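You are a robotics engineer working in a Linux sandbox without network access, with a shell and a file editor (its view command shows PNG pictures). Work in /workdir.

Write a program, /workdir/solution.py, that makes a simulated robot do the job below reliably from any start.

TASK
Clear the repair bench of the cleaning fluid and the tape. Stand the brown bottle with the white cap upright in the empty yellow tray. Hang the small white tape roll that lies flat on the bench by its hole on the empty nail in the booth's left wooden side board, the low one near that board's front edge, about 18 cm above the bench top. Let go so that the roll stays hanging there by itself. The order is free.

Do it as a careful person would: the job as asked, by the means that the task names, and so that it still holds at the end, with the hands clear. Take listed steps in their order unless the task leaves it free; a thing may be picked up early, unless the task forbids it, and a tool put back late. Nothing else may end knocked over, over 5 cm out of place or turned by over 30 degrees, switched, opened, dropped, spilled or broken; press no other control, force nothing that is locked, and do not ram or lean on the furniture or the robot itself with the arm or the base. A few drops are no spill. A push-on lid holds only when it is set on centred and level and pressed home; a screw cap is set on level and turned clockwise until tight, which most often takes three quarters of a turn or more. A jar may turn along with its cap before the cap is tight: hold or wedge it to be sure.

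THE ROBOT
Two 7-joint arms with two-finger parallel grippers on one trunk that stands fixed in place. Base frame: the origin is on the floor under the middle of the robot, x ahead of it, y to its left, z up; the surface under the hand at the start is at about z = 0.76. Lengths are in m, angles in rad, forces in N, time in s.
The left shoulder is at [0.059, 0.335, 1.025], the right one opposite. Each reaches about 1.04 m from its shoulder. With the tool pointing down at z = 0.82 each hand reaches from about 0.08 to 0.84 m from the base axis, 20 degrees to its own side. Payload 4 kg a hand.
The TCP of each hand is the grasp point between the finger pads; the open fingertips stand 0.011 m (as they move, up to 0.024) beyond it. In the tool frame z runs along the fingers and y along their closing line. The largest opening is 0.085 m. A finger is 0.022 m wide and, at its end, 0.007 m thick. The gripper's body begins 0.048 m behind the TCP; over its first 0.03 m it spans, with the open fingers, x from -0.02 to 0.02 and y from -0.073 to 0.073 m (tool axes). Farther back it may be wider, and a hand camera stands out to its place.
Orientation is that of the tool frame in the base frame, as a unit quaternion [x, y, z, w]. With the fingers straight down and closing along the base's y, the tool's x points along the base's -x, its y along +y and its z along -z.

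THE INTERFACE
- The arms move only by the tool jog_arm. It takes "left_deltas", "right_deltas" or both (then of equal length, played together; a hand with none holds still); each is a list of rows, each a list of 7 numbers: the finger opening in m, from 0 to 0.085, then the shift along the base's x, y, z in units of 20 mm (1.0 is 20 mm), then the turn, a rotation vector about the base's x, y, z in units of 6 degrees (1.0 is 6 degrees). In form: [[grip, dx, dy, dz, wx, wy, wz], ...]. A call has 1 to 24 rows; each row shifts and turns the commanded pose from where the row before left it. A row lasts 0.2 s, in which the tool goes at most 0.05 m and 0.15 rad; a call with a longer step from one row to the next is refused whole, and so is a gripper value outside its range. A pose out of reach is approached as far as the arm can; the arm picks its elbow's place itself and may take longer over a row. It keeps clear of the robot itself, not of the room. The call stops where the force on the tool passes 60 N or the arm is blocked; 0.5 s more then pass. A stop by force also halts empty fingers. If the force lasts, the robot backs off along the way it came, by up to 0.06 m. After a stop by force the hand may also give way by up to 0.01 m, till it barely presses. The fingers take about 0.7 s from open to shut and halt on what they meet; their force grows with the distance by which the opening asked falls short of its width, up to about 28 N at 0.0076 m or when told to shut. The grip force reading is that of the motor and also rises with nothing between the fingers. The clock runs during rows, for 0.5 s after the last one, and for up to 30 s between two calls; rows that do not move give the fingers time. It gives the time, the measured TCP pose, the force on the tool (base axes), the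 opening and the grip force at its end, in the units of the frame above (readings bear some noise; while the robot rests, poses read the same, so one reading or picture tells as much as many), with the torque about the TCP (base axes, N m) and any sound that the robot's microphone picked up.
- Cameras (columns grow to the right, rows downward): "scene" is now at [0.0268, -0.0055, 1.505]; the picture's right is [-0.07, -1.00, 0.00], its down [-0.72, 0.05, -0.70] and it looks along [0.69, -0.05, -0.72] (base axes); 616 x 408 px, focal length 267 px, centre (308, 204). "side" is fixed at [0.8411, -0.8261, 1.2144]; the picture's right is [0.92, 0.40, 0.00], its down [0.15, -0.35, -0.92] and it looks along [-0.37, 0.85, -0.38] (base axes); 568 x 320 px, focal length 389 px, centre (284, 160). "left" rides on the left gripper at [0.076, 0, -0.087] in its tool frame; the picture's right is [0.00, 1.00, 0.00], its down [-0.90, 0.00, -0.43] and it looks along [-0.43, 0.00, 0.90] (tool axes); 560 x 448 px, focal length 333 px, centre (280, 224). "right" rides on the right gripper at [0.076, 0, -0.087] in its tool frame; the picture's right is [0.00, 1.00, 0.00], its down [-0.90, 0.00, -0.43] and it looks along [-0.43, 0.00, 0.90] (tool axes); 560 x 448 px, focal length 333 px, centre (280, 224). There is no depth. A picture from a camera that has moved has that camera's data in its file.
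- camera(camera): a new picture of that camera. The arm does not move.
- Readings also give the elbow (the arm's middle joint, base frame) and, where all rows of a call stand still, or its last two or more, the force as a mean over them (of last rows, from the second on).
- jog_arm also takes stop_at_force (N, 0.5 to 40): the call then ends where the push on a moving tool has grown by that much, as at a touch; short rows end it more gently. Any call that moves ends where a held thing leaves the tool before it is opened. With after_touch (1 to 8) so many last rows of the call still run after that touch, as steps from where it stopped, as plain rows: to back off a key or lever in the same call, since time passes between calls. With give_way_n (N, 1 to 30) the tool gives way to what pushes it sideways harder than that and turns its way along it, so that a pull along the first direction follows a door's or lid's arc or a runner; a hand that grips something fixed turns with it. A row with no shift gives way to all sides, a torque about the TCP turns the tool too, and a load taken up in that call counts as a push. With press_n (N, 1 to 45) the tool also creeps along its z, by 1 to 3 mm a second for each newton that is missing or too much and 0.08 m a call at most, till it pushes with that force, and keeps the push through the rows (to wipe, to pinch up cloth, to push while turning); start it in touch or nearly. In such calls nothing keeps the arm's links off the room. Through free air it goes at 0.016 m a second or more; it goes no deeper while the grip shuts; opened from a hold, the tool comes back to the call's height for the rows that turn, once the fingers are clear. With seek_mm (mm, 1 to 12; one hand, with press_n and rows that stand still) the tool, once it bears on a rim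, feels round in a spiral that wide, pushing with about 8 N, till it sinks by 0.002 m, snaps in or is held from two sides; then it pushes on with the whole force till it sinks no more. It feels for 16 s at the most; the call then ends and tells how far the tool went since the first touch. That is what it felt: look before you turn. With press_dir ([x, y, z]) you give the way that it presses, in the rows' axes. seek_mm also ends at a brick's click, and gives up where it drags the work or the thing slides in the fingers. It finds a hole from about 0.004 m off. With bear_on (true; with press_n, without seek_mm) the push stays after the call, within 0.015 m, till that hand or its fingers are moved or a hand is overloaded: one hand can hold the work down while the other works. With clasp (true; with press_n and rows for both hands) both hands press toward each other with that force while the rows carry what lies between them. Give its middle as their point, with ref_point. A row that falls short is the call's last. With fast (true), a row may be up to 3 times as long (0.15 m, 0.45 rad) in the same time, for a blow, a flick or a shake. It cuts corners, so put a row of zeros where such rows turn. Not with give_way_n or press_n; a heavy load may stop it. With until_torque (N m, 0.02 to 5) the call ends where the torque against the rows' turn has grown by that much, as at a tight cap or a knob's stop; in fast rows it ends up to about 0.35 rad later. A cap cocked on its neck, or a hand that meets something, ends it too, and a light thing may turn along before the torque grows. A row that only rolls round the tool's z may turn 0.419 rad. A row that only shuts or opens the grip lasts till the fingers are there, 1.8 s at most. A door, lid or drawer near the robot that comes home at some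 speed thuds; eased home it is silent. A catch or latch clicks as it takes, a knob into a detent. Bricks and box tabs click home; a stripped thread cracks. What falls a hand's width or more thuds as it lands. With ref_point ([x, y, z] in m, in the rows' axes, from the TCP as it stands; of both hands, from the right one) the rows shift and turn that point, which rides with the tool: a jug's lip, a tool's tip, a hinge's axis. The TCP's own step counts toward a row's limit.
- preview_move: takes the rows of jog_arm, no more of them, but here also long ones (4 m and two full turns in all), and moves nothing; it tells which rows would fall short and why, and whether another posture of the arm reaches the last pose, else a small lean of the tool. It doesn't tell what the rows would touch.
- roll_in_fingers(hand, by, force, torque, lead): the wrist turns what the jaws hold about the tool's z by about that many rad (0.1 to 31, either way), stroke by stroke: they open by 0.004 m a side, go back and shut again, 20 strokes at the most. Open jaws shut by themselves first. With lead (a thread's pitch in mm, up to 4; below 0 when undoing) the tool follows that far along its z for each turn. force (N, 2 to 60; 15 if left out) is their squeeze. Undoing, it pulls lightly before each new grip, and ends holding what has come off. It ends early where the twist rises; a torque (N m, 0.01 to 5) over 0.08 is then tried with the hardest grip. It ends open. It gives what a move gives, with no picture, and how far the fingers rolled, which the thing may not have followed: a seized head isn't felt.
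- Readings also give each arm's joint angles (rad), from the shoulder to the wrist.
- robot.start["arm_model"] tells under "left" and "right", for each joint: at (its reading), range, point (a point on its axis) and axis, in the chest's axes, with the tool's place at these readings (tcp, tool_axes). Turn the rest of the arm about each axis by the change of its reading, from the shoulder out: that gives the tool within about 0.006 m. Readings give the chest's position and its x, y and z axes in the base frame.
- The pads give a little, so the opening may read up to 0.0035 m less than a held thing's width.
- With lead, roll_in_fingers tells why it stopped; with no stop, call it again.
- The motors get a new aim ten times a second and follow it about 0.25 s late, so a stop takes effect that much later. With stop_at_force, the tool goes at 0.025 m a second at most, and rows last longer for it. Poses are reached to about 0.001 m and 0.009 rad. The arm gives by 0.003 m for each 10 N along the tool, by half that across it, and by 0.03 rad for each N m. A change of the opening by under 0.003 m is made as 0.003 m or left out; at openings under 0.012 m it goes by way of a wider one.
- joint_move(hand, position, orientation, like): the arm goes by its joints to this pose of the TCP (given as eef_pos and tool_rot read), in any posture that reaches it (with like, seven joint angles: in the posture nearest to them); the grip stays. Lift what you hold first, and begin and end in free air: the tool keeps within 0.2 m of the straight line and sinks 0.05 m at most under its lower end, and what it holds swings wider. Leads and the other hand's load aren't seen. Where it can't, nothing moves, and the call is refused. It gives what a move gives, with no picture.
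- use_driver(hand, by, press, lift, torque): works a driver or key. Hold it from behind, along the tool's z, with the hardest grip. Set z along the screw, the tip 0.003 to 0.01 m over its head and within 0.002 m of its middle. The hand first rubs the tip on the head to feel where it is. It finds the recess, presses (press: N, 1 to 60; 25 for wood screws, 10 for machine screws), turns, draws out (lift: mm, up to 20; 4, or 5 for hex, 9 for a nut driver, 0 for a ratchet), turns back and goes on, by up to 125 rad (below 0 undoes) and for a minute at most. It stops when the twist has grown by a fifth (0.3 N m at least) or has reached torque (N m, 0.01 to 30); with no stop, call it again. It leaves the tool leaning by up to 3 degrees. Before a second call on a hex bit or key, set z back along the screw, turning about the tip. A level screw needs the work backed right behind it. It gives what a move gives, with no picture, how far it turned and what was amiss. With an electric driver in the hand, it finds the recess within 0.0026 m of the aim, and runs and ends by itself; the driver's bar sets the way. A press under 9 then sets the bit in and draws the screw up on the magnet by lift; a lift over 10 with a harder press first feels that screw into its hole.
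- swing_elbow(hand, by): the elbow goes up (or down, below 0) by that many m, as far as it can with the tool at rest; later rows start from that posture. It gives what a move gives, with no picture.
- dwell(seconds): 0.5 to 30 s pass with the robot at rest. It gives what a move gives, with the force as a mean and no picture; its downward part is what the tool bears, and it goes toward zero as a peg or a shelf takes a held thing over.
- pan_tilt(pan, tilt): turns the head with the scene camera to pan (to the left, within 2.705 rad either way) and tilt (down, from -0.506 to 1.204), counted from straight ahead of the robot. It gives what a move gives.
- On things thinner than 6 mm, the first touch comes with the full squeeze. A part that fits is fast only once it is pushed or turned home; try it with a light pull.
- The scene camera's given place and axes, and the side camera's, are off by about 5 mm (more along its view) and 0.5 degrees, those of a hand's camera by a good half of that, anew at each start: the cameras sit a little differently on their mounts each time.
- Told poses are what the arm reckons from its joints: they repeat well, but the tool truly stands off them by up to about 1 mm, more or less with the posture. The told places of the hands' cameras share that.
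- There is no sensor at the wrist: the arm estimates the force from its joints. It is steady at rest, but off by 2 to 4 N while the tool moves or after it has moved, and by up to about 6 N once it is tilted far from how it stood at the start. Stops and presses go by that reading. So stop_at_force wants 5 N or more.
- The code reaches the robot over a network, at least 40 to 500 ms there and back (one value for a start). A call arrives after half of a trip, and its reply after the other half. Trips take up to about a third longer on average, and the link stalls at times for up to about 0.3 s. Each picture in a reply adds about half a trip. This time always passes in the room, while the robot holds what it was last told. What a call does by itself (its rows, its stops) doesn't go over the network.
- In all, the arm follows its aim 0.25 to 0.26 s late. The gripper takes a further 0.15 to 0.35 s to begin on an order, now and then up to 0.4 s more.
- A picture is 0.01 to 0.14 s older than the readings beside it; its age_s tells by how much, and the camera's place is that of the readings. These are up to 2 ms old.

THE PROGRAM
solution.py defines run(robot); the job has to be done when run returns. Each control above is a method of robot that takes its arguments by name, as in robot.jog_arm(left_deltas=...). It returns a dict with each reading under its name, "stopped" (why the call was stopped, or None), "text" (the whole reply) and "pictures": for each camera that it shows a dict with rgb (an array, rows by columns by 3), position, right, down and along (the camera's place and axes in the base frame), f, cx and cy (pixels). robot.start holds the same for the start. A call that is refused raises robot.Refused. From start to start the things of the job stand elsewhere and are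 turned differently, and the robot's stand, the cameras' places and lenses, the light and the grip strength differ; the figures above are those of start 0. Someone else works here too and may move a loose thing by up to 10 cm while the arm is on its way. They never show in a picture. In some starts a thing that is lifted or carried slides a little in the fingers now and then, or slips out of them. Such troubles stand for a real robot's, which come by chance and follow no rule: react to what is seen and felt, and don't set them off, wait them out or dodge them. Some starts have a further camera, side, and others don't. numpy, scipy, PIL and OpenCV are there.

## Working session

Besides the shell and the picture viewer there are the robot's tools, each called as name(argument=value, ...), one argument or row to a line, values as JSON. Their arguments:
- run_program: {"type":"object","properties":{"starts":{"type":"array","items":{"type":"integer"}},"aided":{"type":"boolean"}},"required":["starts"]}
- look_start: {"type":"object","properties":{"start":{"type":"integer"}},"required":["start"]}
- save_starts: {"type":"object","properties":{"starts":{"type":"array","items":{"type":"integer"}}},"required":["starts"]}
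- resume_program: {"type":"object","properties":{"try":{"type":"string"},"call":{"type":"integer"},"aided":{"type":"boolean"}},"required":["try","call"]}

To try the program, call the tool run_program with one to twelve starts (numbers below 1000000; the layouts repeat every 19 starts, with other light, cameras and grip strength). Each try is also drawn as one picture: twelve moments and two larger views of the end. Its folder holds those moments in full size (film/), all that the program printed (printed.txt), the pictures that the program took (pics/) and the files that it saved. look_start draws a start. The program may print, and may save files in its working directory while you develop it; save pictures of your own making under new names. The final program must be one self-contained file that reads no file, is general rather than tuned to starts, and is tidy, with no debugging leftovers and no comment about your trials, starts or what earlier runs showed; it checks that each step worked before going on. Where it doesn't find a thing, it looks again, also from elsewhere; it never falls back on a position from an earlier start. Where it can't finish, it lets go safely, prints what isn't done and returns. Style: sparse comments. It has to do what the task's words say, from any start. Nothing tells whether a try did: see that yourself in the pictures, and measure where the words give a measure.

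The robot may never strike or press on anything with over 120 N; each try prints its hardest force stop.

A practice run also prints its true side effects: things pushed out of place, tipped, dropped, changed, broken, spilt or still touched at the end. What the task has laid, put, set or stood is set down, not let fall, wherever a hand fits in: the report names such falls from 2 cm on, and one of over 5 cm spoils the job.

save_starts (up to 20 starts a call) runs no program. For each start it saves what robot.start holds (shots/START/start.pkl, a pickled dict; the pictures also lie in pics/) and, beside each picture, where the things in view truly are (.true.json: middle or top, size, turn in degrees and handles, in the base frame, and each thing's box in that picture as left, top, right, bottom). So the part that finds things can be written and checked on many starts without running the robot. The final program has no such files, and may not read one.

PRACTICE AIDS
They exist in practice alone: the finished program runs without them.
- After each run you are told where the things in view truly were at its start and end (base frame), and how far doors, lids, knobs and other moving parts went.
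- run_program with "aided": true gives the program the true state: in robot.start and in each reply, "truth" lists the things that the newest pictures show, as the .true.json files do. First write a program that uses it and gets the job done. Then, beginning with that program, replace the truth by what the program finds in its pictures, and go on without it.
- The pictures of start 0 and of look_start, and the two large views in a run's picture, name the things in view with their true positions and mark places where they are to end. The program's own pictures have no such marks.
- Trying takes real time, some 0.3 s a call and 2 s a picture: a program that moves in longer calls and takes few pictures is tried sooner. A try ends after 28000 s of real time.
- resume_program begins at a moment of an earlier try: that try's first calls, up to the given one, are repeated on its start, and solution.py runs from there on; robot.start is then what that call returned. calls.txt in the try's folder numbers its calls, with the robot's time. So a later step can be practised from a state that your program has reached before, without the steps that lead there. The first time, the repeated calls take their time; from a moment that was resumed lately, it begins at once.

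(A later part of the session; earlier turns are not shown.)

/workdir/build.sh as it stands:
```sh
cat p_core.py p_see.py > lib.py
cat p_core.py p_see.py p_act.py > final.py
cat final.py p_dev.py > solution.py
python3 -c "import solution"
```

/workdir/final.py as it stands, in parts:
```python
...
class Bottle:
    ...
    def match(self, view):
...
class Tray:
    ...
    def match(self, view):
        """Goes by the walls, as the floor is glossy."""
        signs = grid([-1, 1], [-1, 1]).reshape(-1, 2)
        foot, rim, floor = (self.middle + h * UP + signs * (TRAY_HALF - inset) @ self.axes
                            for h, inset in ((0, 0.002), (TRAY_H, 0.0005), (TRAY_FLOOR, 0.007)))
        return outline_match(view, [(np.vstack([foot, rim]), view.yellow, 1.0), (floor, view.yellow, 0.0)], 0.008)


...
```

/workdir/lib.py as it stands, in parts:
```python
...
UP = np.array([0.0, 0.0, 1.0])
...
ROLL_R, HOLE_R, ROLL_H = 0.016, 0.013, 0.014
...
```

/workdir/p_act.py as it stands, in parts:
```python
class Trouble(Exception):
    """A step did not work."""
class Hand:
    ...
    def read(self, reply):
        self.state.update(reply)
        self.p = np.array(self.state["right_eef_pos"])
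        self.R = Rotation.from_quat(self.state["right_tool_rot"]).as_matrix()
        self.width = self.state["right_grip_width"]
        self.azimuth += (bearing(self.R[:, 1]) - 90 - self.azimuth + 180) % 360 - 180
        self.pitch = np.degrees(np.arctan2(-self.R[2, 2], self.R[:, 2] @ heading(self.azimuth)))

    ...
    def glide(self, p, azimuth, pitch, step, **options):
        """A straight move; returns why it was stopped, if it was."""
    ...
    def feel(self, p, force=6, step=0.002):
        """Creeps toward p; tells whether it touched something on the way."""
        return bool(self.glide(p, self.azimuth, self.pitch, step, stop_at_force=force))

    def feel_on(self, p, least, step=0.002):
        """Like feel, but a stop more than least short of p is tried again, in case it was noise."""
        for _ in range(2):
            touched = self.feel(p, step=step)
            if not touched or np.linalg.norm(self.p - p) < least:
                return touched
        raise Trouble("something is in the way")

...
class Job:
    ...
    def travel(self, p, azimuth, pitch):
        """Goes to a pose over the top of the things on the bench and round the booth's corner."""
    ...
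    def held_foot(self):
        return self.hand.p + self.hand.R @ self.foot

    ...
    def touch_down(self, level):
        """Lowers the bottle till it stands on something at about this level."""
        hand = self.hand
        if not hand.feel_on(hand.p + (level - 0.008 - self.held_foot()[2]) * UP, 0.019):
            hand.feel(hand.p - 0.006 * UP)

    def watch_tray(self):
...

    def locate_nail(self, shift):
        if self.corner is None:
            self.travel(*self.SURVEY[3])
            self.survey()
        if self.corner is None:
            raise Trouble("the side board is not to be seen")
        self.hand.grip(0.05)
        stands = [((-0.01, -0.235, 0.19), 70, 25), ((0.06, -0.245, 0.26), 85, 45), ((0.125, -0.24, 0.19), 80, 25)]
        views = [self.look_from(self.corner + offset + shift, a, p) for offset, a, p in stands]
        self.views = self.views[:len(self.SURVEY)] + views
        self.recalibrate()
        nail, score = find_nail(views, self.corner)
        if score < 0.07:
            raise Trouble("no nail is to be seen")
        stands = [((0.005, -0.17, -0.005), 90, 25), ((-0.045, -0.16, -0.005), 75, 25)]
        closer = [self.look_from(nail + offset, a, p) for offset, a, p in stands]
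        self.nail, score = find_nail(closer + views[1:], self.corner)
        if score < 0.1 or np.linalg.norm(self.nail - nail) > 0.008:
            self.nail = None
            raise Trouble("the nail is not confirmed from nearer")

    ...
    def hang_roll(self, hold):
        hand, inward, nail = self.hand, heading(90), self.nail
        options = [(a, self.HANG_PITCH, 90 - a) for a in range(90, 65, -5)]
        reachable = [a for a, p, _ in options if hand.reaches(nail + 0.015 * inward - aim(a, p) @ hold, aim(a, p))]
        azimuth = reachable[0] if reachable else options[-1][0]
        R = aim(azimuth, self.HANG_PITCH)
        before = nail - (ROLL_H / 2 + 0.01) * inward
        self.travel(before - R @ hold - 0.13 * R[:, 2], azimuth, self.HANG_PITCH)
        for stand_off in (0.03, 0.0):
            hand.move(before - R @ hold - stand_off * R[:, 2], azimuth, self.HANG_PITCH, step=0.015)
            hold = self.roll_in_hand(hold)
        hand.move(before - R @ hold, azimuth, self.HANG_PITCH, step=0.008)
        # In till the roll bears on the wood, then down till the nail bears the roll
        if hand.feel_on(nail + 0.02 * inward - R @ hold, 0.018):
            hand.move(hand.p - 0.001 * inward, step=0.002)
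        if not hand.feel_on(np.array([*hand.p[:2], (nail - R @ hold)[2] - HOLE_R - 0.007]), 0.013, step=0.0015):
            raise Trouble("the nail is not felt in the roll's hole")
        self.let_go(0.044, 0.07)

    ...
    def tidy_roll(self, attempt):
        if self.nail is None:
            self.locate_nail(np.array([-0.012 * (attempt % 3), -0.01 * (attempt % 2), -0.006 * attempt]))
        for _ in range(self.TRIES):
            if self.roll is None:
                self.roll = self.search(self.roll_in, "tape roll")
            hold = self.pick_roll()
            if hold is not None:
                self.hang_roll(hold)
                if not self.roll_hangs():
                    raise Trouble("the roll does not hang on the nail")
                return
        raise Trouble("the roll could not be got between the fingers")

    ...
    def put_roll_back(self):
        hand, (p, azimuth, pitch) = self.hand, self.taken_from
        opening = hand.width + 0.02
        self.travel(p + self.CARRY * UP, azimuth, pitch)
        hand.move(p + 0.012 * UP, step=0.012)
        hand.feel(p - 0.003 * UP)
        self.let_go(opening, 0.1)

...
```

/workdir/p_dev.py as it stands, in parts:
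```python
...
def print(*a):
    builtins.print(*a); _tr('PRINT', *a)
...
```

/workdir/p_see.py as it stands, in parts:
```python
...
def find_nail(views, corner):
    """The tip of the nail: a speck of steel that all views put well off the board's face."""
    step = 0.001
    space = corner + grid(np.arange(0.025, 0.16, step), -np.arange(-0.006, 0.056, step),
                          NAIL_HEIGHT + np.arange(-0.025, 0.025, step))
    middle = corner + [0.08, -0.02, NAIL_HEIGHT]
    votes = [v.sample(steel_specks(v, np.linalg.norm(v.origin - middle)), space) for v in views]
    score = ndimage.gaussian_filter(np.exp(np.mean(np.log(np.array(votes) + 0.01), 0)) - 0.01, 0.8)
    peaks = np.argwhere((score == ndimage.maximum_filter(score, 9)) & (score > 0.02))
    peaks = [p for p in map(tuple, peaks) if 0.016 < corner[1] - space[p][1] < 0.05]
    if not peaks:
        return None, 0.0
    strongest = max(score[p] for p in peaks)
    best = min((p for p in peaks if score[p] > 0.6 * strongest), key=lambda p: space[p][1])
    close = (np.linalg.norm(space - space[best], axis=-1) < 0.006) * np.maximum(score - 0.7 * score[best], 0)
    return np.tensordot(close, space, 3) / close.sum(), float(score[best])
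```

```bash
cd /workdir && python - <<'E'
s=open('p_see.py').read()
s=s.replace("score[p] > 0.6 * strongest","score[p] > 0.5 * strongest")
s=s.replace('"""The tip of the nail: a speck of steel that all views put well off the board\'s face."""','"""The tip of the nail: of the specks of steel that all views agree on, the farthest off the board."""')
open('p_see.py','w').write(s)
s=open('p_act.py').read()
s=s.replace("""        return bool(self.glide(p, self.azimuth, self.pitch, step, stop_at_force=force))
""","""        stopped = self.glide(p, self.azimuth, self.pitch, step, stop_at_force=force)
        return bool(stopped) or np.linalg.norm(self.p - p) > 0.004
""")
s=s.replace("""        hand = self.hand
        if not hand.feel_on(hand.p + (level - 0.008 - self.held_foot()[2]) * UP, 0.019):
            hand.feel(hand.p - 0.006 * UP)
""","""        if not self.hand.feel_on(self.hand.p + (level - 0.018 - self.held_foot()[2]) * UP, 0.029):
            raise Trouble("nothing is felt under the bottle")
""")
s=s.replace("[2] - HOLE_R - 0.007]), 0.013, step=0.0015)","[2] - HOLE_R - 0.016]), 0.025, step=0.0015)")
s=s.replace("        hand.feel(p - 0.003 * UP)\n","        hand.feel(p - 0.01 * UP)\n")
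s=s.replace("""        if self.corner is None:
            self.travel(*self.SURVEY[3])""","""        shift = -np.array([0.012 * (attempt % 3), 0.01 * (attempt % 2), 0.006 * attempt])
        if self.corner is None or attempt == 3:
            self.travel(*self.SURVEY[3])""").replace("def locate_nail(self, shift):","def locate_nail(self, attempt):")
s=s.replace("self.locate_nail(np.array([-0.012 * (attempt % 3), -0.01 * (attempt % 2), -0.006 * attempt]))","self.locate_nail(attempt)")
s=s.replace("if score < 0.07:","if score < 0.09:").replace("if score < 0.1 or np.linalg.norm(self.nail","if score < 0.11 or np.linalg.norm(self.nail")
open('p_act.py','w').write(s)
E
sh build.sh; for s in 30 31 35 33; do echo == $s; grep -B3 -A7 "slipped" runs/007_start$s/trace.txt | grep "true\|left the\|slipped\|find_" | sed -e 's/ q\[[^]]*\]//' -e 's/  */ /g' | cut -c1-130; done; grep -B3 -A1 "has slid" runs/007_start33/trace.txt runs/007_start28/trace.txt | grep -h "fit_held" ; grep -A2 "> lift_bottle" runs/007_start33/trace.txt | grep true
```

```text
== 30
 true solvent bottle [0.706 0.022 0.819] 3 -154.0
45 [0.6988 0.0252 0.8853] 45/50 w0.0372 F[4.9, 0.5, 1.0] stopped in row 6 (right hand): the held thing left the tool; the commande
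PRINT Trying again: it slipped out of the fingers
 true solvent bottle [0.708 0.019 0.818] 0 -155.0
 find_bottle (Bottle([0.7087 0.0206 0.7608],up),0.768)
115 [ 0.4752 -0.0424 0.8403] 90/110 w0.0208 F[-0.2, -0.8, -0.6] stopped in row 5 (right hand): the held thing left the tool; the c
PRINT Trying again: it slipped out of the fingers
 find_flat_roll ([ 0.4758 -0.0507 0.7678],0.992)
== 31
 true paper tape roll [0.478 0.004 0.767] 0 -128.0
95 [0.4739 0.0088 0.9382] 90/110 w0.0209 F[0.5, -0.5, -1.1] stopped in row 5 (right hand): the held thing left the tool; the comma
PRINT Trying again: it slipped out of the fingers
 find_flat_roll ([0.4773 0.0045 0.7675],0.985)
== 35
 true paper tape roll [ 0.448 -0.104 0.767] 0 -117.0
154 [ 0.4479 -0.099 0.9048] 90/110 w0.0216 F[0.4, 0.3, -1.9] stopped in row 4 (right hand): the held thing left the tool; the comm
PRINT Trying again: it slipped out of the fingers
 find_flat_roll ([ 0.4488 -0.105 0.7648],0.986)
== 33
 true solvent bottle [ 0.457 -0.241 0.838] 1 -74.0
999 [ 0.4527 -0.2416 0.9156] 55/40 w0.0333 F[-2.1, 1.8, 0.2] stopped in row 4 (right hand): the held thing left the tool; the comm
PRINT Trying again: it slipped out of the fingers
 find_bottle (Bottle([ 0.4778 -0.2048 0.7606],up),0.619)
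 find_flat_roll ([ 0.5685 -0.1555 0.7676],0.276)
runs/007_start33/trace.txt-    fit_held_bottle ([0.8701 0.1294 0.8162],0.684)
runs/007_start33/trace.txt-    fit_held_bottle ([0.8749 0.1378 0.8158],0.754)
runs/007_start33/trace.txt-    fit_held_bottle ([0.8757 0.1381 0.8156],0.774)
runs/007_start28/trace.txt-    fit_held_bottle ([0.769  0.1248 0.8166],0.640)
        true solvent bottle [0.866 0.123 0.872] 0 -90.0
        true solvent bottle [0.867 0.122 0.873] 0 -92.0
        true solvent bottle [0.868 0.125 0.871] 0 -91.0
        true solvent bottle [0.872 0.13  0.851] 1 -95.0
        true solvent bottle [0.872 0.131 0.873] 1 -94.0
        true solvent bottle [0.874 0.135 0.871] 0 -95.0
        true solvent bottle [0.874 0.136 0.842] 1 -91.0
        true solvent bottle [0.876 0.138 0.85 ] 0 -90.0
        true solvent bottle [0.873 0.139 0.871] 0 -89.0
        true solvent bottle [0.874 0.139 0.872] 0 -90.0
        true solvent bottle [0.873 0.144 0.871] 0 -89.0
        true solvent bottle [0.874 0.145 0.845] 1 -90.0
```

run_program(
  starts=[32,33,36,37,38,39,40,41,42,43,44,45],
  aided=true,
)

```text
start 32: the program ran to its end; ended at 157 s after 97 calls; force stops 0; side effects: none; picture: runs/008_start32/film.png
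truly, at the start (base frame, m): solvent bottle middle [0.668, 0.088, 0.818], turned -11.0 degrees; yellow parts tray top [0.521, -0.207, 0.763], turned -38.0 degrees; paper tape roll middle [0.475, 0.0, 0.767], turned -90.0 degrees; paper tape roll nail top [0.691, 0.235, 0.936], turned 0.0 degrees; charging lead middle [0.633, 0.218, 1.067]; charging lead middle [0.634, 0.236, 1.068]; broken headset band middle [0.68, 0.192, 1.064], turned -90.0 degrees; charging lead plug middle [0.631, 0.218, 0.919], turned 0.0 degrees; charging lead plug middle [0.633, 0.236, 0.922], turned 3.0 degrees; string middle [0.649, 0.248, 0.927]; earbud cord middle [0.72, 0.168, 1.117]; parts tray middle [0.521, -0.207, 0.77], turned -38.0 degrees; earbud middle [0.721, 0.167, 1.019], turned 117.0 degrees; data cable middle [0.6, -0.107, 0.762]; charging lead middle [0.755, 0.179, 1.001]; solvent bottle cap middle [0.668, 0.088, 0.869], turned -11.0 degrees
truly, at the end (base frame, m): solvent bottle middle [0.519, -0.208, 0.822], turned -12.0 degrees; yellow parts tray top [0.521, -0.207, 0.763], turned -38.0 degrees; paper tape roll middle [0.692, 0.235, 0.923], turned 2.0 degrees; paper tape roll nail top [0.691, 0.235, 0.936], turned 0.0 degrees; solvent bottle cap middle [0.519, -0.208, 0.873], turned -12.0 degrees; parts tray middle [0.521, -0.207, 0.77], turned -38.0 degrees; data cable middle [0.6, -0.107, 0.762]; broken headset band middle [0.68, 0.192, 1.064], turned -90.0 degrees; earbud middle [0.721, 0.167, 1.019], turned 117.0 degrees; charging lead middle [0.633, 0.218, 1.067]; earbud cord middle [0.72, 0.168, 1.117]; tweezer leg middle [0.742, -0.101, 0.764], turned to -0.0 degrees (shut 0.0, open 3.0); charging lead middle [0.634, 0.236, 1.068]; tweezers middle [0.747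, -0.088, 0.761], turned 68.0 degrees; speaker module middle [0.751, -0.152, 0.763], turned -155.0 degrees; data cable USB plug middle [0.604, -0.381, 0.764], turned -90.0 degrees
truly, parts that move: soldering station dial turns from 0 (shut) to 140 (open) degrees: 0 at the start, 0 to 0 on the way, 0 at the end; tweezer leg turns from 0 (shut) to 3 (open) degrees: -0 at the start, -0 to -0 on the way, -0 at the end; display flex connector turns from 0 (shut) to 115 (open) degrees: -0 at the start, -0 to -0 on the way, -0 at the end
The bottle stands in the tray.
The tape roll hangs on the nail.

start 33: the program ran to its end; ended at 174 s after 110 calls; force stops 0; side effects: none; picture: runs/008_start33/film.png
truly, at the start (base frame, m): solvent bottle middle [0.867, 0.122, 0.818], turned -90.0 degrees; yellow parts tray top [0.491, -0.191, 0.763], turned 38.0 degrees; paper tape roll middle [0.475, 0.0, 0.767], turned -90.0 degrees; paper tape roll nail top [0.691, 0.235, 0.936], turned 0.0 degrees; charging lead middle [0.633, 0.218, 1.067]; charging lead middle [0.634, 0.236, 1.068]; charging lead plug middle [0.631, 0.218, 0.919], turned 0.0 degrees; charging lead plug middle [0.633, 0.236, 0.922], turned 3.0 degrees; broken headset band middle [0.68, 0.192, 1.064], turned -90.0 degrees; string middle [0.649, 0.248, 0.927]; earbud middle [0.721, 0.167, 1.019], turned 117.0 degrees; earbud cord middle [0.72, 0.168, 1.117]; charging lead middle [0.755, 0.178, 1.001]; charging lead middle [0.768, 0.198, 1.004]; charging lead middle [0.773, 0.237, 0.993]; charging lead middle [0.777, 0.21, 1.003]
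truly, at the end (base frame, m): solvent bottle middle [0.49, -0.191, 0.822], turned -83.0 degrees; yellow parts tray top [0.491, -0.191, 0.763], turned 38.0 degrees; paper tape roll middle [0.691, 0.235, 0.923], turned -179.0 degrees; paper tape roll nail top [0.691, 0.235, 0.936], turned 0.0 degrees; solvent bottle cap middle [0.49, -0.191, 0.873], turned -83.0 degrees; parts tray middle [0.491, -0.191, 0.77], turned 38.0 degrees; data cable middle [0.6, -0.107, 0.762]; broken headset band middle [0.68, 0.192, 1.064], turned -90.0 degrees; earbud middle [0.721, 0.167, 1.019], turned 117.0 degrees; charging lead middle [0.633, 0.218, 1.067]; earbud cord middle [0.72, 0.168, 1.117]; tweezer leg middle [0.742, -0.101, 0.764], turned to -0.0 degrees (shut 0.0, open 3.0); charging lead middle [0.634, 0.236, 1.068]; tweezers middle [0.747, -0.088, 0.761], turned 68.0 degrees; speaker module middle [0.751, -0.152, 0.763], turned -155.0 degrees; data cable USB plug middle [0.604, -0.381, 0.764], turned -90.0 degrees
truly, parts that move: tweezer leg turns from 0 (shut) to 3 (open) degrees: -0 at the start, -0 to -0 on the way, -0 at the end; soldering station dial turns from 0 (shut) to 140 (open) degrees: 0 at the start, 0 to 0 on the way, 0 at the end; display flex connector turns from 0 (shut) to 115 (open) degrees: -0 at the start, -0 to -0 on the way, -0 at the end
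The bottle stands in the tray.
The tape roll hangs on the nail.

start 36: the program ran to its end; ended at 170 s after 118 calls; force stops 0; side effects: none; picture: runs/008_start36/film.png
truly, at the start (base frame, m): solvent bottle middle [0.676, 0.015, 0.818], turned 161.0 degrees; yellow parts tray top [0.667, -0.218, 0.763], turned -177.0 degrees; paper tape roll middle [0.425, 0.0, 0.767], turned -90.0 degrees; paper tape roll nail top [0.641, 0.235, 0.936], turned 0.0 degrees; charging lead middle [0.583, 0.218, 1.067]; charging lead middle [0.584, 0.236, 1.068]; broken headset band middle [0.63, 0.192, 1.064], turned -90.0 degrees; earbud cord middle [0.67, 0.168, 1.117]; charging lead plug middle [0.581, 0.218, 0.919], turned 0.0 degrees; charging lead plug middle [0.583, 0.236, 0.922], turned 3.0 degrees; earbud middle [0.671, 0.167, 1.019], turned 117.0 degrees; string middle [0.599, 0.248, 0.927]; charging lead middle [0.705, 0.178, 1.001]; data cable middle [0.55, -0.107, 0.762]; charging lead middle [0.718, 0.198, 1.004]; charging lead middle [0.729, 0.168, 1.031]
truly, at the end (base frame, m): solvent bottle middle [0.664, -0.221, 0.822], turned 153.0 degrees; yellow parts tray top [0.667, -0.218, 0.763], turned -177.0 degrees; paper tape roll middle [0.641, 0.235, 0.923], turned -179.0 degrees; paper tape roll nail top [0.641, 0.235, 0.936], turned 0.0 degrees; solvent bottle cap middle [0.664, -0.221, 0.873], turned 153.0 degrees; data cable middle [0.55, -0.107, 0.762]; charging lead middle [0.584, 0.236, 1.068]; parts tray middle [0.667, -0.218, 0.77], turned -177.0 degrees; charging lead middle [0.583, 0.218, 1.067]; earbud middle [0.671, 0.167, 1.019], turned 117.0 degrees; tweezer leg middle [0.692, -0.101, 0.764], turned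 to -0.0 degrees (shut 0.0, open 3.0); earbud cord middle [0.67, 0.168, 1.117]; broken headset band middle [0.63, 0.192, 1.064], turned -90.0 degrees; tweezers middle [0.697, -0.088, 0.761], turned 68.0 degrees; speaker module middle [0.701, -0.152, 0.763], turned -155.0 degrees; sim tray middle [0.613, -0.304, 0.761], turned -169.0 degrees
truly, parts that move: soldering station dial turns from 0 (shut) to 140 (open) degrees: 0 at the start, 0 to 0 on the way, 0 at the end; tweezer leg turns from 0 (shut) to 3 (open) degrees: -0 at the start, -0 to -0 on the way, -0 at the end; display flex connector turns from 0 (shut) to 115 (open) degrees: -0 at the start, -0 to -0 on the way, -0 at the end; battery flex connector turns from 0 (shut) to 115 (open) degrees: -0 at the start, -0 to -0 on the way, -0 at the end
Trying again: it slipped out of the fingers
The bottle stands in the tray.
The tape roll hangs on the nail.

start 37: the program ran to its end; ended at 146 s after 111 calls; force stops 0; side effects: none; picture: runs/008_start37/film.png
truly, at the start (base frame, m): solvent bottle middle [0.671, 0.033, 0.818], turned -167.0 degrees; yellow parts tray top [0.484, -0.26, 0.763], turned -21.0 degrees; paper tape roll middle [0.475, 0.0, 0.767], turned -90.0 degrees; paper tape roll nail top [0.691, 0.235, 0.936], turned 0.0 degrees; charging lead middle [0.634, 0.236, 1.068]; charging lead middle [0.633, 0.218, 1.067]; charging lead plug middle [0.633, 0.236, 0.922], turned 3.0 degrees; charging lead plug middle [0.631, 0.218, 0.919], turned 0.0 degrees; string middle [0.649, 0.248, 0.927]; broken headset band middle [0.68, 0.192, 1.064], turned -90.0 degrees; earbud middle [0.721, 0.167, 1.019], turned 117.0 degrees; earbud cord middle [0.72, 0.168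, 1.117]; charging lead middle [0.755, 0.178, 1.001]; charging lead middle [0.768, 0.198, 1.004]; charging lead middle [0.773, 0.237, 0.993]; charging lead middle [0.777, 0.225, 1.001]
truly, at the end (base frame, m): solvent bottle middle [0.483, -0.263, 0.822], turned -167.0 degrees; yellow parts tray top [0.484, -0.26, 0.763], turned -21.0 degrees; paper tape roll middle [0.691, 0.235, 0.923], turned 0.0 degrees; paper tape roll nail top [0.691, 0.235, 0.936], turned 0.0 degrees; solvent bottle cap middle [0.483, -0.263, 0.873], turned -167.0 degrees; data cable middle [0.6, -0.107, 0.762]; parts tray middle [0.484, -0.26, 0.77], turned -21.0 degrees; broken headset band middle [0.68, 0.192, 1.064], turned -90.0 degrees; earbud middle [0.721, 0.167, 1.019], turned 117.0 degrees; charging lead middle [0.633, 0.218, 1.067]; earbud cord middle [0.72, 0.168, 1.117]; tweezer leg middle [0.742, -0.101, 0.764], turned to -0.0 degrees (shut 0.0, open 3.0); charging lead middle [0.634, 0.236, 1.068]; tweezers middle [0.747, -0.088, 0.761], turned 68.0 degrees; speaker module middle [0.751, -0.152, 0.763], turned -155.0 degrees; data cable USB plug middle [0.604, -0.381, 0.764], turned -90.0 degrees
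truly, parts that move: soldering station dial turns from 0 (shut) to 140 (open) degrees: 0 at the start, 0 to 0 on the way, 0 at the end; tweezer leg turns from 0 (shut) to 3 (open) degrees: -0 at the start, -0 to -0 on the way, -0 at the end; display flex connector turns from 0 (shut) to 115 (open) degrees: -0 at the start, -0 to -0 on the way, -0 at the end; battery flex connector turns from 0 (shut) to 115 (open) degrees: -0 at the start, -0 to -0 on the way, -0 at the end
The bottle stands in the tray.
The tape roll hangs on the nail.

start 38: the program ran to its end; ended at 179 s after 119 calls; force stops 0; side effects: none; picture: runs/008_start38/film.png
truly, at the start (base frame, m): solvent bottle middle [0.867, 0.122, 0.818], turned -90.0 degrees; yellow parts tray top [0.504, -0.308, 0.763], turned 128.0 degrees; paper tape roll middle [0.475, 0.0, 0.767], turned -90.0 degrees; paper tape roll nail top [0.691, 0.235, 0.936], turned 0.0 degrees; charging lead middle [0.633, 0.218, 1.067]; charging lead middle [0.634, 0.236, 1.068]; broken headset band middle [0.68, 0.192, 1.064], turned -90.0 degrees; charging lead plug middle [0.631, 0.218, 0.919], turned 0.0 degrees; charging lead plug middle [0.633, 0.236, 0.922], turned 3.0 degrees; string middle [0.649, 0.248, 0.927]; earbud cord middle [0.72, 0.168, 1.117]; earbud middle [0.721, 0.167, 1.019], turned 117.0 degrees; data cable middle [0.6, -0.107, 0.762]; charging lead middle [0.755, 0.179, 1.001]; parts tray middle [0.504, -0.308, 0.77], turned 128.0 degrees; charging lead middle [0.768, 0.198, 1.004]
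truly, at the end (base frame, m): solvent bottle middle [0.504, -0.307, 0.822], turned -90.0 degrees; yellow parts tray top [0.504, -0.308, 0.763], turned 128.0 degrees; paper tape roll middle [0.691, 0.235, 0.923], turned 175.0 degrees; paper tape roll nail top [0.691, 0.235, 0.936], turned 0.0 degrees; solvent bottle cap middle [0.504, -0.307, 0.873], turned -90.0 degrees; data cable middle [0.6, -0.107, 0.762]; parts tray middle [0.504, -0.308, 0.77], turned 128.0 degrees; broken headset band middle [0.68, 0.192, 1.064], turned -90.0 degrees; earbud middle [0.721, 0.167, 1.019], turned 117.0 degrees; charging lead middle [0.633, 0.218, 1.067]; earbud cord middle [0.72, 0.168, 1.117]; tweezer leg middle [0.742, -0.101, 0.764], turned to -0.0 degrees (shut 0.0, open 3.0); charging lead middle [0.634, 0.236, 1.068]; tweezers middle [0.747, -0.088, 0.761], turned 68.0 degrees; speaker module middle [0.751, -0.152, 0.763], turned -155.0 degrees; data cable USB plug middle [0.604, -0.381, 0.764], turned -90.0 degrees
truly, parts that move: tweezer leg turns from 0 (shut) to 3 (open) degrees: -0 at the start, -0 to -0 on the way, -0 at the end; soldering station dial turns from 0 (shut) to 140 (open) degrees: 0 at the start, 0 to 0 on the way, 0 at the end; display flex connector turns from 0 (shut) to 115 (open) degrees: -0 at the start, -0 to -0 on the way, -0 at the end
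Trying again: it slipped out of the fingers
The bottle stands in the tray.
The tape roll hangs on the nail.

start 39: the program ran to its end; ended at 133 s after 96 calls; force stops 0; side effects: none; picture: runs/008_start39/film.png
truly, at the start (base frame, m): solvent bottle middle [0.67, 0.078, 0.818], turned -72.0 degrees; yellow parts tray top [0.717, -0.218, 0.763], turned -177.0 degrees; paper tape roll middle [0.475, 0.0, 0.767], turned -90.0 degrees; paper tape roll nail top [0.691, 0.235, 0.936], turned 0.0 degrees; charging lead middle [0.634, 0.236, 1.068]; charging lead middle [0.633, 0.218, 1.067]; broken headset band middle [0.68, 0.192, 1.064], turned -90.0 degrees; charging lead plug middle [0.633, 0.236, 0.922], turned 3.0 degrees; charging lead plug middle [0.631, 0.218, 0.919], turned 0.0 degrees; string middle [0.649, 0.248, 0.927]; earbud cord middle [0.72, 0.168, 1.117]; earbud middle [0.721, 0.167, 1.019], turned 117.0 degrees; charging lead middle [0.755, 0.178, 1.001]; charging lead middle [0.768, 0.198, 1.004]; charging lead middle [0.773, 0.237, 0.993]; charging lead middle [0.777, 0.225, 1.001]
truly, at the end (base frame, m): solvent bottle middle [0.715, -0.22, 0.822], turned -68.0 degrees; yellow parts tray top [0.717, -0.218, 0.763], turned -177.0 degrees; paper tape roll middle [0.692, 0.235, 0.923], turned -180.0 degrees; paper tape roll nail top [0.691, 0.235, 0.936], turned 0.0 degrees; solvent bottle cap middle [0.715, -0.22, 0.873], turned -68.0 degrees; data cable middle [0.6, -0.107, 0.762]; parts tray middle [0.717, -0.218, 0.77], turned -177.0 degrees; broken headset band middle [0.68, 0.192, 1.064], turned -90.0 degrees; earbud middle [0.721, 0.167, 1.019], turned 117.0 degrees; charging lead middle [0.633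, 0.218, 1.067]; earbud cord middle [0.72, 0.168, 1.117]; tweezer leg middle [0.742, -0.101, 0.764], turned to -0.0 degrees (shut 0.0, open 3.0); charging lead middle [0.634, 0.236, 1.068]; tweezers middle [0.747, -0.088, 0.761], turned 68.0 degrees; speaker module middle [0.751, -0.152, 0.763], turned -155.0 degrees; data cable USB plug middle [0.604, -0.381, 0.764], turned -90.0 degrees
truly, parts that move: soldering station dial turns from 0 (shut) to 140 (open) degrees: 0 at the start, 0 to 0 on the way, 0 at the end; tweezer leg turns from 0 (shut) to 3 (open) degrees: -0 at the start, -0 to -0 on the way, -0 at the end; display flex connector turns from 0 (shut) to 115 (open) degrees: -0 at the start, -0 to -0 on the way, -0 at the end
The bottle stands in the tray.
The tape roll hangs on the nail.

start 40: the program ran to its end; ended at 159 s after 98 calls; force stops 0; side effects: none; picture: runs/008_start40/film.png
truly, at the start (base frame, m): solvent bottle middle [0.917, 0.072, 0.818], turned -90.0 degrees; yellow parts tray top [0.544, -0.207, 0.763], turned 64.0 degrees; paper tape roll middle [0.525, -0.05, 0.767], turned -90.0 degrees; paper tape roll nail top [0.741, 0.185, 0.936], turned 0.0 degrees; charging lead middle [0.683, 0.168, 1.067]; charging lead middle [0.684, 0.186, 1.068]; broken headset band middle [0.73, 0.142, 1.064], turned -90.0 degrees; charging lead plug middle [0.681, 0.168, 0.919], turned 0.0 degrees; charging lead plug middle [0.683, 0.186, 0.922], turned 3.0 degrees; string middle [0.699, 0.198, 0.927]; earbud cord middle [0.77, 0.118, 1.117]; earbud middle [0.771, 0.117, 1.019], turned 117.0 degrees; parts tray middle [0.544, -0.207, 0.77], turned 64.0 degrees; charging lead middle [0.805, 0.128, 1.001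]; charging lead middle [0.818, 0.148, 1.004]; charging lead middle [0.829, 0.118, 1.031]
truly, at the end (base frame, m): solvent bottle middle [0.543, -0.209, 0.822], turned -81.0 degrees; yellow parts tray top [0.544, -0.207, 0.763], turned 64.0 degrees; paper tape roll middle [0.742, 0.185, 0.923], turned 0.0 degrees; paper tape roll nail top [0.741, 0.185, 0.936], turned 0.0 degrees; solvent bottle cap middle [0.543, -0.209, 0.873], turned -81.0 degrees; parts tray middle [0.544, -0.207, 0.77], turned 64.0 degrees; data cable middle [0.65, -0.157, 0.762]; charging lead middle [0.683, 0.168, 1.067]; broken headset band middle [0.73, 0.142, 1.064], turned -90.0 degrees; charging lead middle [0.684, 0.186, 1.068]; earbud middle [0.771, 0.117, 1.019], turned 117.0 degrees; earbud cord middle [0.77, 0.118, 1.117]; charging lead plug middle [0.681, 0.168, 0.919], turned 0.0 degrees; charging lead plug middle [0.683, 0.186, 0.922], turned 3.0 degrees; charging lead middle [0.805, 0.128, 1.001]; string middle [0.699, 0.198, 0.927]
truly, parts that move: tweezer leg turns from 0 (shut) to 3 (open) degrees: -0 at the start, -0 to -0 on the way, -0 at the end; display flex connector turns from 0 (shut) to 115 (open) degrees: -0 at the start, -0 to -0 on the way, -0 at the end; soldering station dial turns from 0 (shut) to 140 (open) degrees: 0 at the start, 0 to 0 on the way, 0 at the end
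The bottle stands in the tray.
The tape roll hangs on the nail.

start 41: the program ran to its end; ended at 136 s after 99 calls; force stops 0; side effects: none; picture: runs/008_start41/film.png
truly, at the start (base frame, m): solvent bottle middle [0.867, 0.122, 0.818], turned -90.0 degrees; yellow parts tray top [0.518, -0.095, 0.763], turned -168.0 degrees; paper tape roll middle [0.475, 0.0, 0.767], turned -90.0 degrees; paper tape roll nail top [0.691, 0.235, 0.936], turned 0.0 degrees; charging lead middle [0.634, 0.236, 1.068]; charging lead middle [0.633, 0.218, 1.067]; broken headset band middle [0.68, 0.192, 1.064], turned -90.0 degrees; charging lead plug middle [0.633, 0.236, 0.922], turned 3.0 degrees; charging lead plug middle [0.631, 0.218, 0.919], turned 0.0 degrees; parts tray middle [0.518, -0.095, 0.77], turned -168.0 degrees; string middle [0.649, 0.248, 0.927]; earbud cord middle [0.72, 0.168, 1.117]; data cable middle [0.6, -0.107, 0.762]; earbud middle [0.721, 0.167, 1.019], turned 117.0 degrees; charging lead middle [0.755, 0.178, 1.001]; charging lead middle [0.768, 0.198, 1.004]
truly, at the end (base frame, m): solvent bottle middle [0.517, -0.094, 0.822], turned -90.0 degrees; yellow parts tray top [0.518, -0.095, 0.763], turned -168.0 degrees; paper tape roll middle [0.692, 0.235, 0.923], turned -180.0 degrees; paper tape roll nail top [0.691, 0.235, 0.936], turned 0.0 degrees; solvent bottle cap middle [0.517, -0.094, 0.873], turned -90.0 degrees; parts tray middle [0.518, -0.095, 0.77], turned -168.0 degrees; data cable middle [0.6, -0.107, 0.762]; broken headset band middle [0.68, 0.192, 1.064], turned -90.0 degrees; earbud middle [0.721, 0.167, 1.019], turned 117.0 degrees; charging lead middle [0.633, 0.218, 1.067]; earbud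 cord middle [0.72, 0.168, 1.117]; tweezer leg middle [0.742, -0.101, 0.764], turned to -0.0 degrees (shut 0.0, open 3.0); charging lead middle [0.634, 0.236, 1.068]; tweezers middle [0.747, -0.088, 0.761], turned 68.0 degrees; speaker module middle [0.751, -0.152, 0.763], turned -155.0 degrees; data cable USB plug middle [0.604, -0.381, 0.764], turned -90.0 degrees
truly, parts that move: soldering station dial turns from 0 (shut) to 140 (open) degrees: 0 at the start, 0 to 0 on the way, 0 at the end; tweezer leg turns from 0 (shut) to 3 (open) degrees: -0 at the start, -0 to -0 on the way, -0 at the end; display flex connector turns from 0 (shut) to 115 (open) degrees: -0 at the start, -0 to -0 on the way, -0 at the end
The bottle stands in the tray.
The tape roll hangs on the nail.

start 42: the program ran to its end; ended at 147 s after 111 calls; force stops 0; side effects: none; picture: runs/008_start42/film.png
truly, at the start (base frame, m): solvent bottle middle [0.68, 0.094, 0.818], turned -19.0 degrees; yellow parts tray top [0.519, -0.056, 0.763], turned -171.0 degrees; paper tape roll middle [0.475, 0.05, 0.767], turned -90.0 degrees; paper tape roll nail top [0.691, 0.285, 0.936], turned 0.0 degrees; charging lead middle [0.633, 0.268, 1.067]; charging lead middle [0.634, 0.286, 1.068]; broken headset band middle [0.68, 0.242, 1.064], turned -90.0 degrees; charging lead plug middle [0.633, 0.286, 0.922], turned 3.0 degrees; charging lead plug middle [0.631, 0.268, 0.919], turned 0.0 degrees; string middle [0.649, 0.298, 0.927]; earbud cord middle [0.72, 0.218, 1.117]; parts tray middle [0.519, -0.056, 0.77], turned -171.0 degrees; earbud middle [0.721, 0.217, 1.019], turned 117.0 degrees; data cable middle [0.6, -0.057, 0.762]; charging lead middle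 [0.755, 0.228, 1.001]; charging lead middle [0.768, 0.248, 1.004]
truly, at the end (base frame, m): solvent bottle middle [0.518, -0.057, 0.822], turned -19.0 degrees; yellow parts tray top [0.519, -0.056, 0.763], turned -171.0 degrees; paper tape roll middle [0.691, 0.285, 0.923], turned 180.0 degrees; paper tape roll nail top [0.691, 0.285, 0.936], turned 0.0 degrees; solvent bottle cap middle [0.518, -0.057, 0.873], turned -19.0 degrees; parts tray middle [0.519, -0.056, 0.77], turned -171.0 degrees; data cable middle [0.6, -0.057, 0.762]; sim tray middle [0.663, -0.254, 0.761], turned -169.0 degrees; charging lead middle [0.634, 0.286, 1.068]; data cable USB plug middle [0.604, -0.331, 0.764], turned -90.0 degrees; charging lead middle [0.633, 0.268, 1.067]; stencil pouch middle [0.719, -0.24, 0.761], turned -179.0 degrees; speaker module middle [0.751, -0.102, 0.763], turned -155.0 degrees; soldering station middle [0.711, -0.312, 0.783], turned -90.0 degrees; tweezer leg middle [0.742, -0.051, 0.764], turned to -0.0 degrees (shut 0.0, open 3.0); tweezers middle [0.747, -0.038, 0.761], turned 68.0 degrees
truly, parts that move: tweezer leg turns from 0 (shut) to 3 (open) degrees: -0 at the start, -0 to -0 on the way, -0 at the end; soldering station dial turns from 0 (shut) to 140 (open) degrees: 0 at the start, 0 to 0 on the way, 0 at the end; display flex connector turns from 0 (shut) to 115 (open) degrees: -0 at the start, -0 to -0 on the way, -0 at the end
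The bottle stands in the tray.
The tape roll hangs on the nail.

start 43: the program ran to its end; ended at 147 s after 96 calls; force stops 0; side effects: none; picture: runs/008_start43/film.png
truly, at the start (base frame, m): solvent bottle middle [0.741, -0.01, 0.818], turned 161.0 degrees; yellow parts tray top [0.767, -0.268, 0.763], turned -177.0 degrees; paper tape roll middle [0.525, -0.05, 0.767], turned -90.0 degrees; paper tape roll nail top [0.741, 0.185, 0.936], turned 0.0 degrees; charging lead middle [0.684, 0.186, 1.068]; charging lead middle [0.683, 0.168, 1.067]; charging lead plug middle [0.683, 0.186, 0.922], turned 3.0 degrees; charging lead plug middle [0.681, 0.168, 0.919], turned 0.0 degrees; string middle [0.699, 0.198, 0.927]; broken headset band middle [0.73, 0.142, 1.064], turned -90.0 degrees; earbud middle [0.771, 0.117, 1.019], turned 117.0 degrees; earbud cord middle [0.77, 0.118, 1.117]; charging lead middle [0.805, 0.128, 1.001]; charging lead middle [0.823, 0.187, 0.993]; charging lead middle [0.818, 0.148, 1.004]; charging lead middle [0.827, 0.175, 1.001]
truly, at the end (base frame, m): solvent bottle middle [0.768, -0.269, 0.822], turned 161.0 degrees; yellow parts tray top [0.767, -0.268, 0.763], turned -177.0 degrees; paper tape roll middle [0.742, 0.185, 0.923], turned 2.0 degrees; paper tape roll nail top [0.741, 0.185, 0.936], turned 0.0 degrees; data cable middle [0.65, -0.157, 0.762]; solvent bottle cap middle [0.768, -0.269, 0.873], turned 161.0 degrees; charging lead middle [0.683, 0.168, 1.067]; broken headset band middle [0.73, 0.142, 1.064], turned -90.0 degrees; charging lead middle [0.684, 0.186, 1.068]; earbud middle [0.771, 0.117, 1.019], turned 117.0 degrees; earbud cord middle [0.77, 0.118, 1.117]; charging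 lead plug middle [0.681, 0.168, 0.919], turned 0.0 degrees; charging lead plug middle [0.683, 0.186, 0.922], turned 3.0 degrees; charging lead middle [0.805, 0.128, 1.001]; string middle [0.699, 0.198, 0.927]; tweezer leg middle [0.792, -0.151, 0.764], turned to -0.0 degrees (shut 0.0, open 3.0)
truly, parts that move: tweezer leg turns from 0 (shut) to 3 (open) degrees: -0 at the start, -0 to -0 on the way, -0 at the end; display flex connector turns from 0 (shut) to 115 (open) degrees: -0 at the start, -0 to -0 on the way, -0 at the end; battery flex connector turns from 0 (shut) to 115 (open) degrees: -0 at the start, -0 to -0 on the way, -0 at the end; soldering station dial turns from 0 (shut) to 140 (open) degrees: 0 at the start, 0 to 0 on the way, 0 at the end
The bottle stands in the tray.
The tape roll hangs on the nail.

start 44: the program ran to its end; ended at 177 s after 110 calls; force stops 0; side effects: none; picture: runs/008_start44/film.png
truly, at the start (base frame, m): solvent bottle middle [0.867, 0.122, 0.818], turned -90.0 degrees; yellow parts tray top [0.482, -0.265, 0.763], turned 165.0 degrees; paper tape roll middle [0.475, 0.0, 0.767], turned -90.0 degrees; paper tape roll nail top [0.691, 0.235, 0.936], turned 0.0 degrees; charging lead middle [0.633, 0.218, 1.067]; charging lead middle [0.634, 0.236, 1.068]; broken headset band middle [0.68, 0.192, 1.064], turned -90.0 degrees; charging lead plug middle [0.631, 0.218, 0.919], turned 0.0 degrees; charging lead plug middle [0.633, 0.236, 0.922], turned 3.0 degrees; string middle [0.649, 0.248, 0.927]; earbud middle [0.721, 0.167, 1.019], turned 117.0 degrees; earbud cord middle [0.72, 0.168, 1.117]; charging lead middle [0.755, 0.179, 1.001]; charging lead middle [0.768, 0.198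, 1.004]; charging lead middle [0.773, 0.237, 0.993]; charging lead middle [0.777, 0.21, 1.003]
truly, at the end (base frame, m): solvent bottle middle [0.48, -0.266, 0.822], turned -84.0 degrees; yellow parts tray top [0.482, -0.265, 0.763], turned 165.0 degrees; paper tape roll middle [0.691, 0.235, 0.923], turned -178.0 degrees; paper tape roll nail top [0.691, 0.235, 0.936], turned 0.0 degrees; solvent bottle cap middle [0.48, -0.266, 0.873], turned -84.0 degrees; data cable middle [0.6, -0.107, 0.762]; parts tray middle [0.482, -0.265, 0.77], turned 165.0 degrees; broken headset band middle [0.68, 0.192, 1.064], turned -90.0 degrees; earbud middle [0.721, 0.167, 1.019], turned 117.0 degrees; charging lead middle [0.633, 0.218, 1.067]; earbud cord middle [0.72, 0.168, 1.117]; tweezer leg middle [0.742, -0.101, 0.764], turned to -0.0 degrees (shut 0.0, open 3.0); charging lead middle [0.634, 0.236, 1.068]; tweezers middle [0.747, -0.088, 0.761], turned 68.0 degrees; speaker module middle [0.751, -0.152, 0.763], turned -155.0 degrees; data cable USB plug middle [0.604, -0.381, 0.764], turned -90.0 degrees
truly, parts that move: tweezer leg turns from 0 (shut) to 3 (open) degrees: -0 at the start, -0 to -0 on the way, -0 at the end; soldering station dial turns from 0 (shut) to 140 (open) degrees: 0 at the start, 0 to 0 on the way, 0 at the end; display flex connector turns from 0 (shut) to 115 (open) degrees: -0 at the start, -0 to -0 on the way, -0 at the end
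The bottle stands in the tray.
The tape roll hangs on the nail.

start 45: the program ran to its end; ended at 199 s after 116 calls; force stops 0; side effects: none; picture: runs/008_start45/film.png
truly, at the start (base frame, m): solvent bottle middle [0.711, -0.024, 0.818], turned 36.0 degrees; yellow parts tray top [0.524, -0.303, 0.763], turned -54.0 degrees; paper tape roll middle [0.475, -0.05, 0.767], turned -90.0 degrees; paper tape roll nail top [0.691, 0.185, 0.936], turned 0.0 degrees; charging lead middle [0.633, 0.168, 1.067]; charging lead middle [0.634, 0.186, 1.068]; charging lead plug middle [0.631, 0.168, 0.919], turned 0.0 degrees; broken headset band middle [0.68, 0.142, 1.064], turned -90.0 degrees; charging lead plug middle [0.633, 0.186, 0.922], turned 3.0 degrees; string middle [0.649, 0.198, 0.927]; earbud middle [0.721, 0.117, 1.019], turned 117.0 degrees; earbud cord middle [0.72, 0.118, 1.117]; charging lead middle [0.755, 0.128, 1.001]; parts tray middle [0.524, -0.303, 0.77], turned -54.0 degrees; charging lead middle [0.768, 0.148, 1.004]; charging lead middle [0.779, 0.118, 1.031]
truly, at the end (base frame, m): solvent bottle middle [0.525, -0.306, 0.822], turned 36.0 degrees; yellow parts tray top [0.524, -0.303, 0.763], turned -54.0 degrees; paper tape roll middle [0.691, 0.183, 0.923], turned 0.0 degrees; paper tape roll nail top [0.691, 0.185, 0.936], turned 0.0 degrees; solvent bottle cap middle [0.525, -0.306, 0.873], turned 36.0 degrees; data cable middle [0.6, -0.157, 0.762]; broken headset band middle [0.68, 0.142, 1.064], turned -90.0 degrees; charging lead middle [0.633, 0.168, 1.067]; parts tray middle [0.524, -0.303, 0.77], turned -54.0 degrees; earbud middle [0.721, 0.117, 1.019], turned 117.0 degrees; earbud cord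 middle [0.72, 0.118, 1.117]; charging lead middle [0.634, 0.186, 1.068]; charging lead plug middle [0.631, 0.168, 0.919], turned 0.0 degrees; charging lead middle [0.755, 0.128, 1.001]; charging lead plug middle [0.633, 0.186, 0.922], turned 3.0 degrees; charging lead middle [0.779, 0.118, 1.031]
truly, parts that move: soldering station dial turns from 0 (shut) to 140 (open) degrees: 0 at the start, 0 to 0 on the way, 0 at the end; tweezer leg turns from 0 (shut) to 3 (open) degrees: -0 at the start, -0 to -0 on the way, -0 at the end; display flex connector turns from 0 (shut) to 115 (open) degrees: -0 at the start, -0 to -0 on the way, -0 at the end; battery flex connector turns from 0 (shut) to 115 (open) degrees: -0 at the start, -0 to -0 on the way, -0 at the end
Trying again: it slipped out of the fingers
The bottle stands in the tray.
The tape roll hangs on the nail.
```

```bash
cd /workdir && mkdir -p keep && cp final.py keep/v008.py && cp p_act.py keep/p_act_008.py && cat > marg.py <<'E'
import re,sys,glob,numpy as np
for r in sorted(glob.glob('runs/'+sys.argv[1]+'*')):
    try: T=open(r+'/trace.txt').read().split('\n')
    except FileNotFoundError: continue
    S={};sec='';moves=[];last={};held=False
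    for l in T:
        m=re.match(r'> (\w+)',l)
        if m and m[1]!='plan': sec=m[1]
        m=re.match(r'\s+(fit_\w+|find_\w+) .*,(-?[\d.]+)\)$',l)
        if m:
            k={'fit_bottle':'b','fit_held_bottle':'hb','fit_tray':'t','find_bottle':'B','find_tray':'T','find_board':'E','find_nail':'N','fit_roll':'r','find_flat_roll':'R'}[m[1]]
            if k=='r': k+={'roll_in_hand':'h','roll_hangs':'n'}.get(sec,'')
            if k=='b' and 'stands' in sec: k='bs'
            if k=='R' and not sec: k='R0'
            S.setdefault(k,[]).append(float(m[2]))
        m=re.match(r'\s+true (.*?) \[(.*)\] (\S+)',l)
        if m:
            p=np.array(m[2].split(),float); q=last.get(m[1])
            if q is not None and abs(p[2]-q[2])<.002 and p[2]<{'solvent bottle':.82}.get(m[1],.77) and np.linalg.norm(p-q)>.012: moves.append(f'{m[1][:7]}:{sec}->{p[:2]}')
            last[m[1]]=p
    print(r[5:],' '.join(f'{k}{(max if k=="R0" else min)(v):.2f}'.replace('0.','.') for k,v in S.items()),*moves)
E
python marg.py '00[678]'
```

```text
006_start20 E.74 B.78 T.90 R0.98 b.49 t.78 bs.69 N.21 R.99 r.99 rh.74 rn.95
006_start21 E.88 B.73 T.36 R0.96 b.29 t.56 N.18 R.98 r.99 rh.76 rn.94
006_start22 E.77 B.70 T.89 R0.99 b.53 t.71 bs.74 N.24 R1.00 r.99 rh.79 rn.95
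006_start23 E.67 B.77 T.89 R0.99 b.48 t.77 bs.76 N.22 R1.00 r.99 rh.79 rn.96
006_start24 E.90 B.77 T.83 R0.99 b.52 t.77 bs.70 N.21 R.98 r.11 rh.75 rn.96 paper t:pick_roll->[ 0.52  -0.062] paper t:pick_roll->[ 0.492 -0.131]
006_start25 E.77 B.72 T.90 R0.98 b.59 t.70 bs.76 N.21 R.99 r.99 rh.72 rn.96
006_start26 E.94 B.79 T.89 R0.99 b.51 t.77 bs.77 N.21 R1.00 r.99 rh.71 rn.96
006_start27 E.86 B.69 T.89 R0.98 b.59 t.75 bs.77 N.20 R.99 r.99 rh.74 rn.96
006_start28 E.78 B.67 T.88 R0.90 b.52 t.68 bs.69 N.21 R.99 r.99 rh.68 rn.96 solvent:pick_bottle->[0.776 0.13 ]
006_start48 E.59 B.72 T.89 R0.98 b.59 t.73 bs.76 N.19 R.99 r.99 rh.70 rn.96
007_start21 E.88 B.77 T.60 R0.96 b.60 hb.54 t.60 bs.77 N.19 R.98 r.99 rh.76 rn.95
007_start28 E.79 B.69 T.88 R0.91 b.52 hb.51 t.72 bs.69 N.20 R.98 r.05 rh.70 rn.96 paper t:pick_roll->[ 0.348 -0.025] paper t:pick_roll->[ 0.339 -0.034] paper t:pick_roll->[ 0.318 -0.053]
007_start30 E.89 B.77 T.89 R0.99 b.50 hb.51 t.78 bs.72 N.17 R.99 r.99 rh.79 rn.96
007_start31 E.79 B.73 T.90 R0.99 b.49 hb.50 t.78 bs.72 N.20 R.98 r.99 rh.62 rn.96
007_start32 E.54 B.71 T.88 R0.98 b.45 hb.46 t.84 bs.71 N.21 R.98 r.04 rh.72 rn.96 paper t:pick_roll->[ 0.528 -0.039]
007_start33 E.73 B.62 T.34 R0.98 b.57 hb.47 t.49 N.21 R.28 r.99 rh.49 rn.96
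007_start34 E.67 B.75 T.90 R0.99 b.51 hb.52 t.79 bs.70 N.20 R.99 r.99 rh.74 rn.97
007_start35 E.85 B.73 T.40 R0.99 b.58 hb.51 t.62 bs.75 N.20 R.99 r.15 rh.68 rn.96 paper t:pick_roll->[ 0.469 -0.063] paper t:pick_roll->[ 0.455 -0.089] paper t:pick_roll->[ 0.447 -0.106]
007_start36 E.37 B.75 T.90 R0.98 b.52 hb.53 t.76 bs.70 N.04
007_start37 E.68 B.77 T.88 R0.99 b.49 hb.50 t.81 bs.75 N.20 R.97 r.04 rh.72 rn.96 paper t:pick_roll->[0.486 0.053] paper t:pick_roll->[0.494 0.093]
008_start32 E.54 B.72 T.86 R0.98 b.48 hb.47 t.86 bs.72 N.22 R.99 r.99 rh.73 rn.95
008_start33 E.77 B.71 T.85 R0.98 b.58 hb.49 t.78 bs.78 N.18 R.90 r.03 rh.62 rn.96 paper t:pick_roll->[0.525 0.003] paper t:pick_roll->[0.538 0.004]
008_start36 E.73 B.69 T.88 R0.99 b.52 hb.55 t.81 bs.71 N.22 R.99 r.99 rh.83 rn.96
008_start37 E.75 B.77 T.87 R0.99 b.51 hb.50 t.85 bs.76 N.18 R.98 r.06 rh.79 rn.96 paper t:pick_roll->[ 0.52  -0.017] paper t:pick_roll->[ 0.551 -0.029]
008_start38 E.75 B.69 T.87 R0.97 b.60 hb.50 t.84 bs.76 N.20 R.99 r.99 rh.73 rn.96
008_start39 E.70 B.77 T.87 R0.97 b.49 hb.52 t.82 bs.69 N.18 R.99 r.99 rh.60 rn.96
008_start40 E.85 B.78 T.88 R0.99 b.60 hb.51 t.83 bs.78 N.19 R.99 r.99 rh.76 rn.95
008_start41 E.73 B.72 T.84 R0.99 b.62 hb.52 t.81 bs.78 N.22 R.99 r.99 rh.72 rn.96
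008_start42 E.64 B.81 T.85 R0.98 b.51 hb.51 t.81 bs.80 N.23 R.99 r.16 rh.68 rn.96 paper t:pick_roll->[0.467 0.038] paper t:pick_roll->[0.455 0.021] paper t:pick_roll->[ 0.423 -0.024]
008_start43 E.91 B.79 T.82 R0.98 b.55 hb.54 t.82 bs.74 N.19 R.98 r.99 rh.73 rn.95
008_start44 E.57 B.69 T.88 R0.98 b.62 hb.54 t.84 bs.76 N.19 R.98 r.03 rh.67 rn.96 paper t:pick_roll->[ 0.532 -0.014] paper t:pick_roll->[ 0.546 -0.017]
008_start45 E.93 B.78 T.86 R0.99 b.50 hb.50 t.82 bs.77 N.22 R.99 r.99 rh.66 rn.96
```

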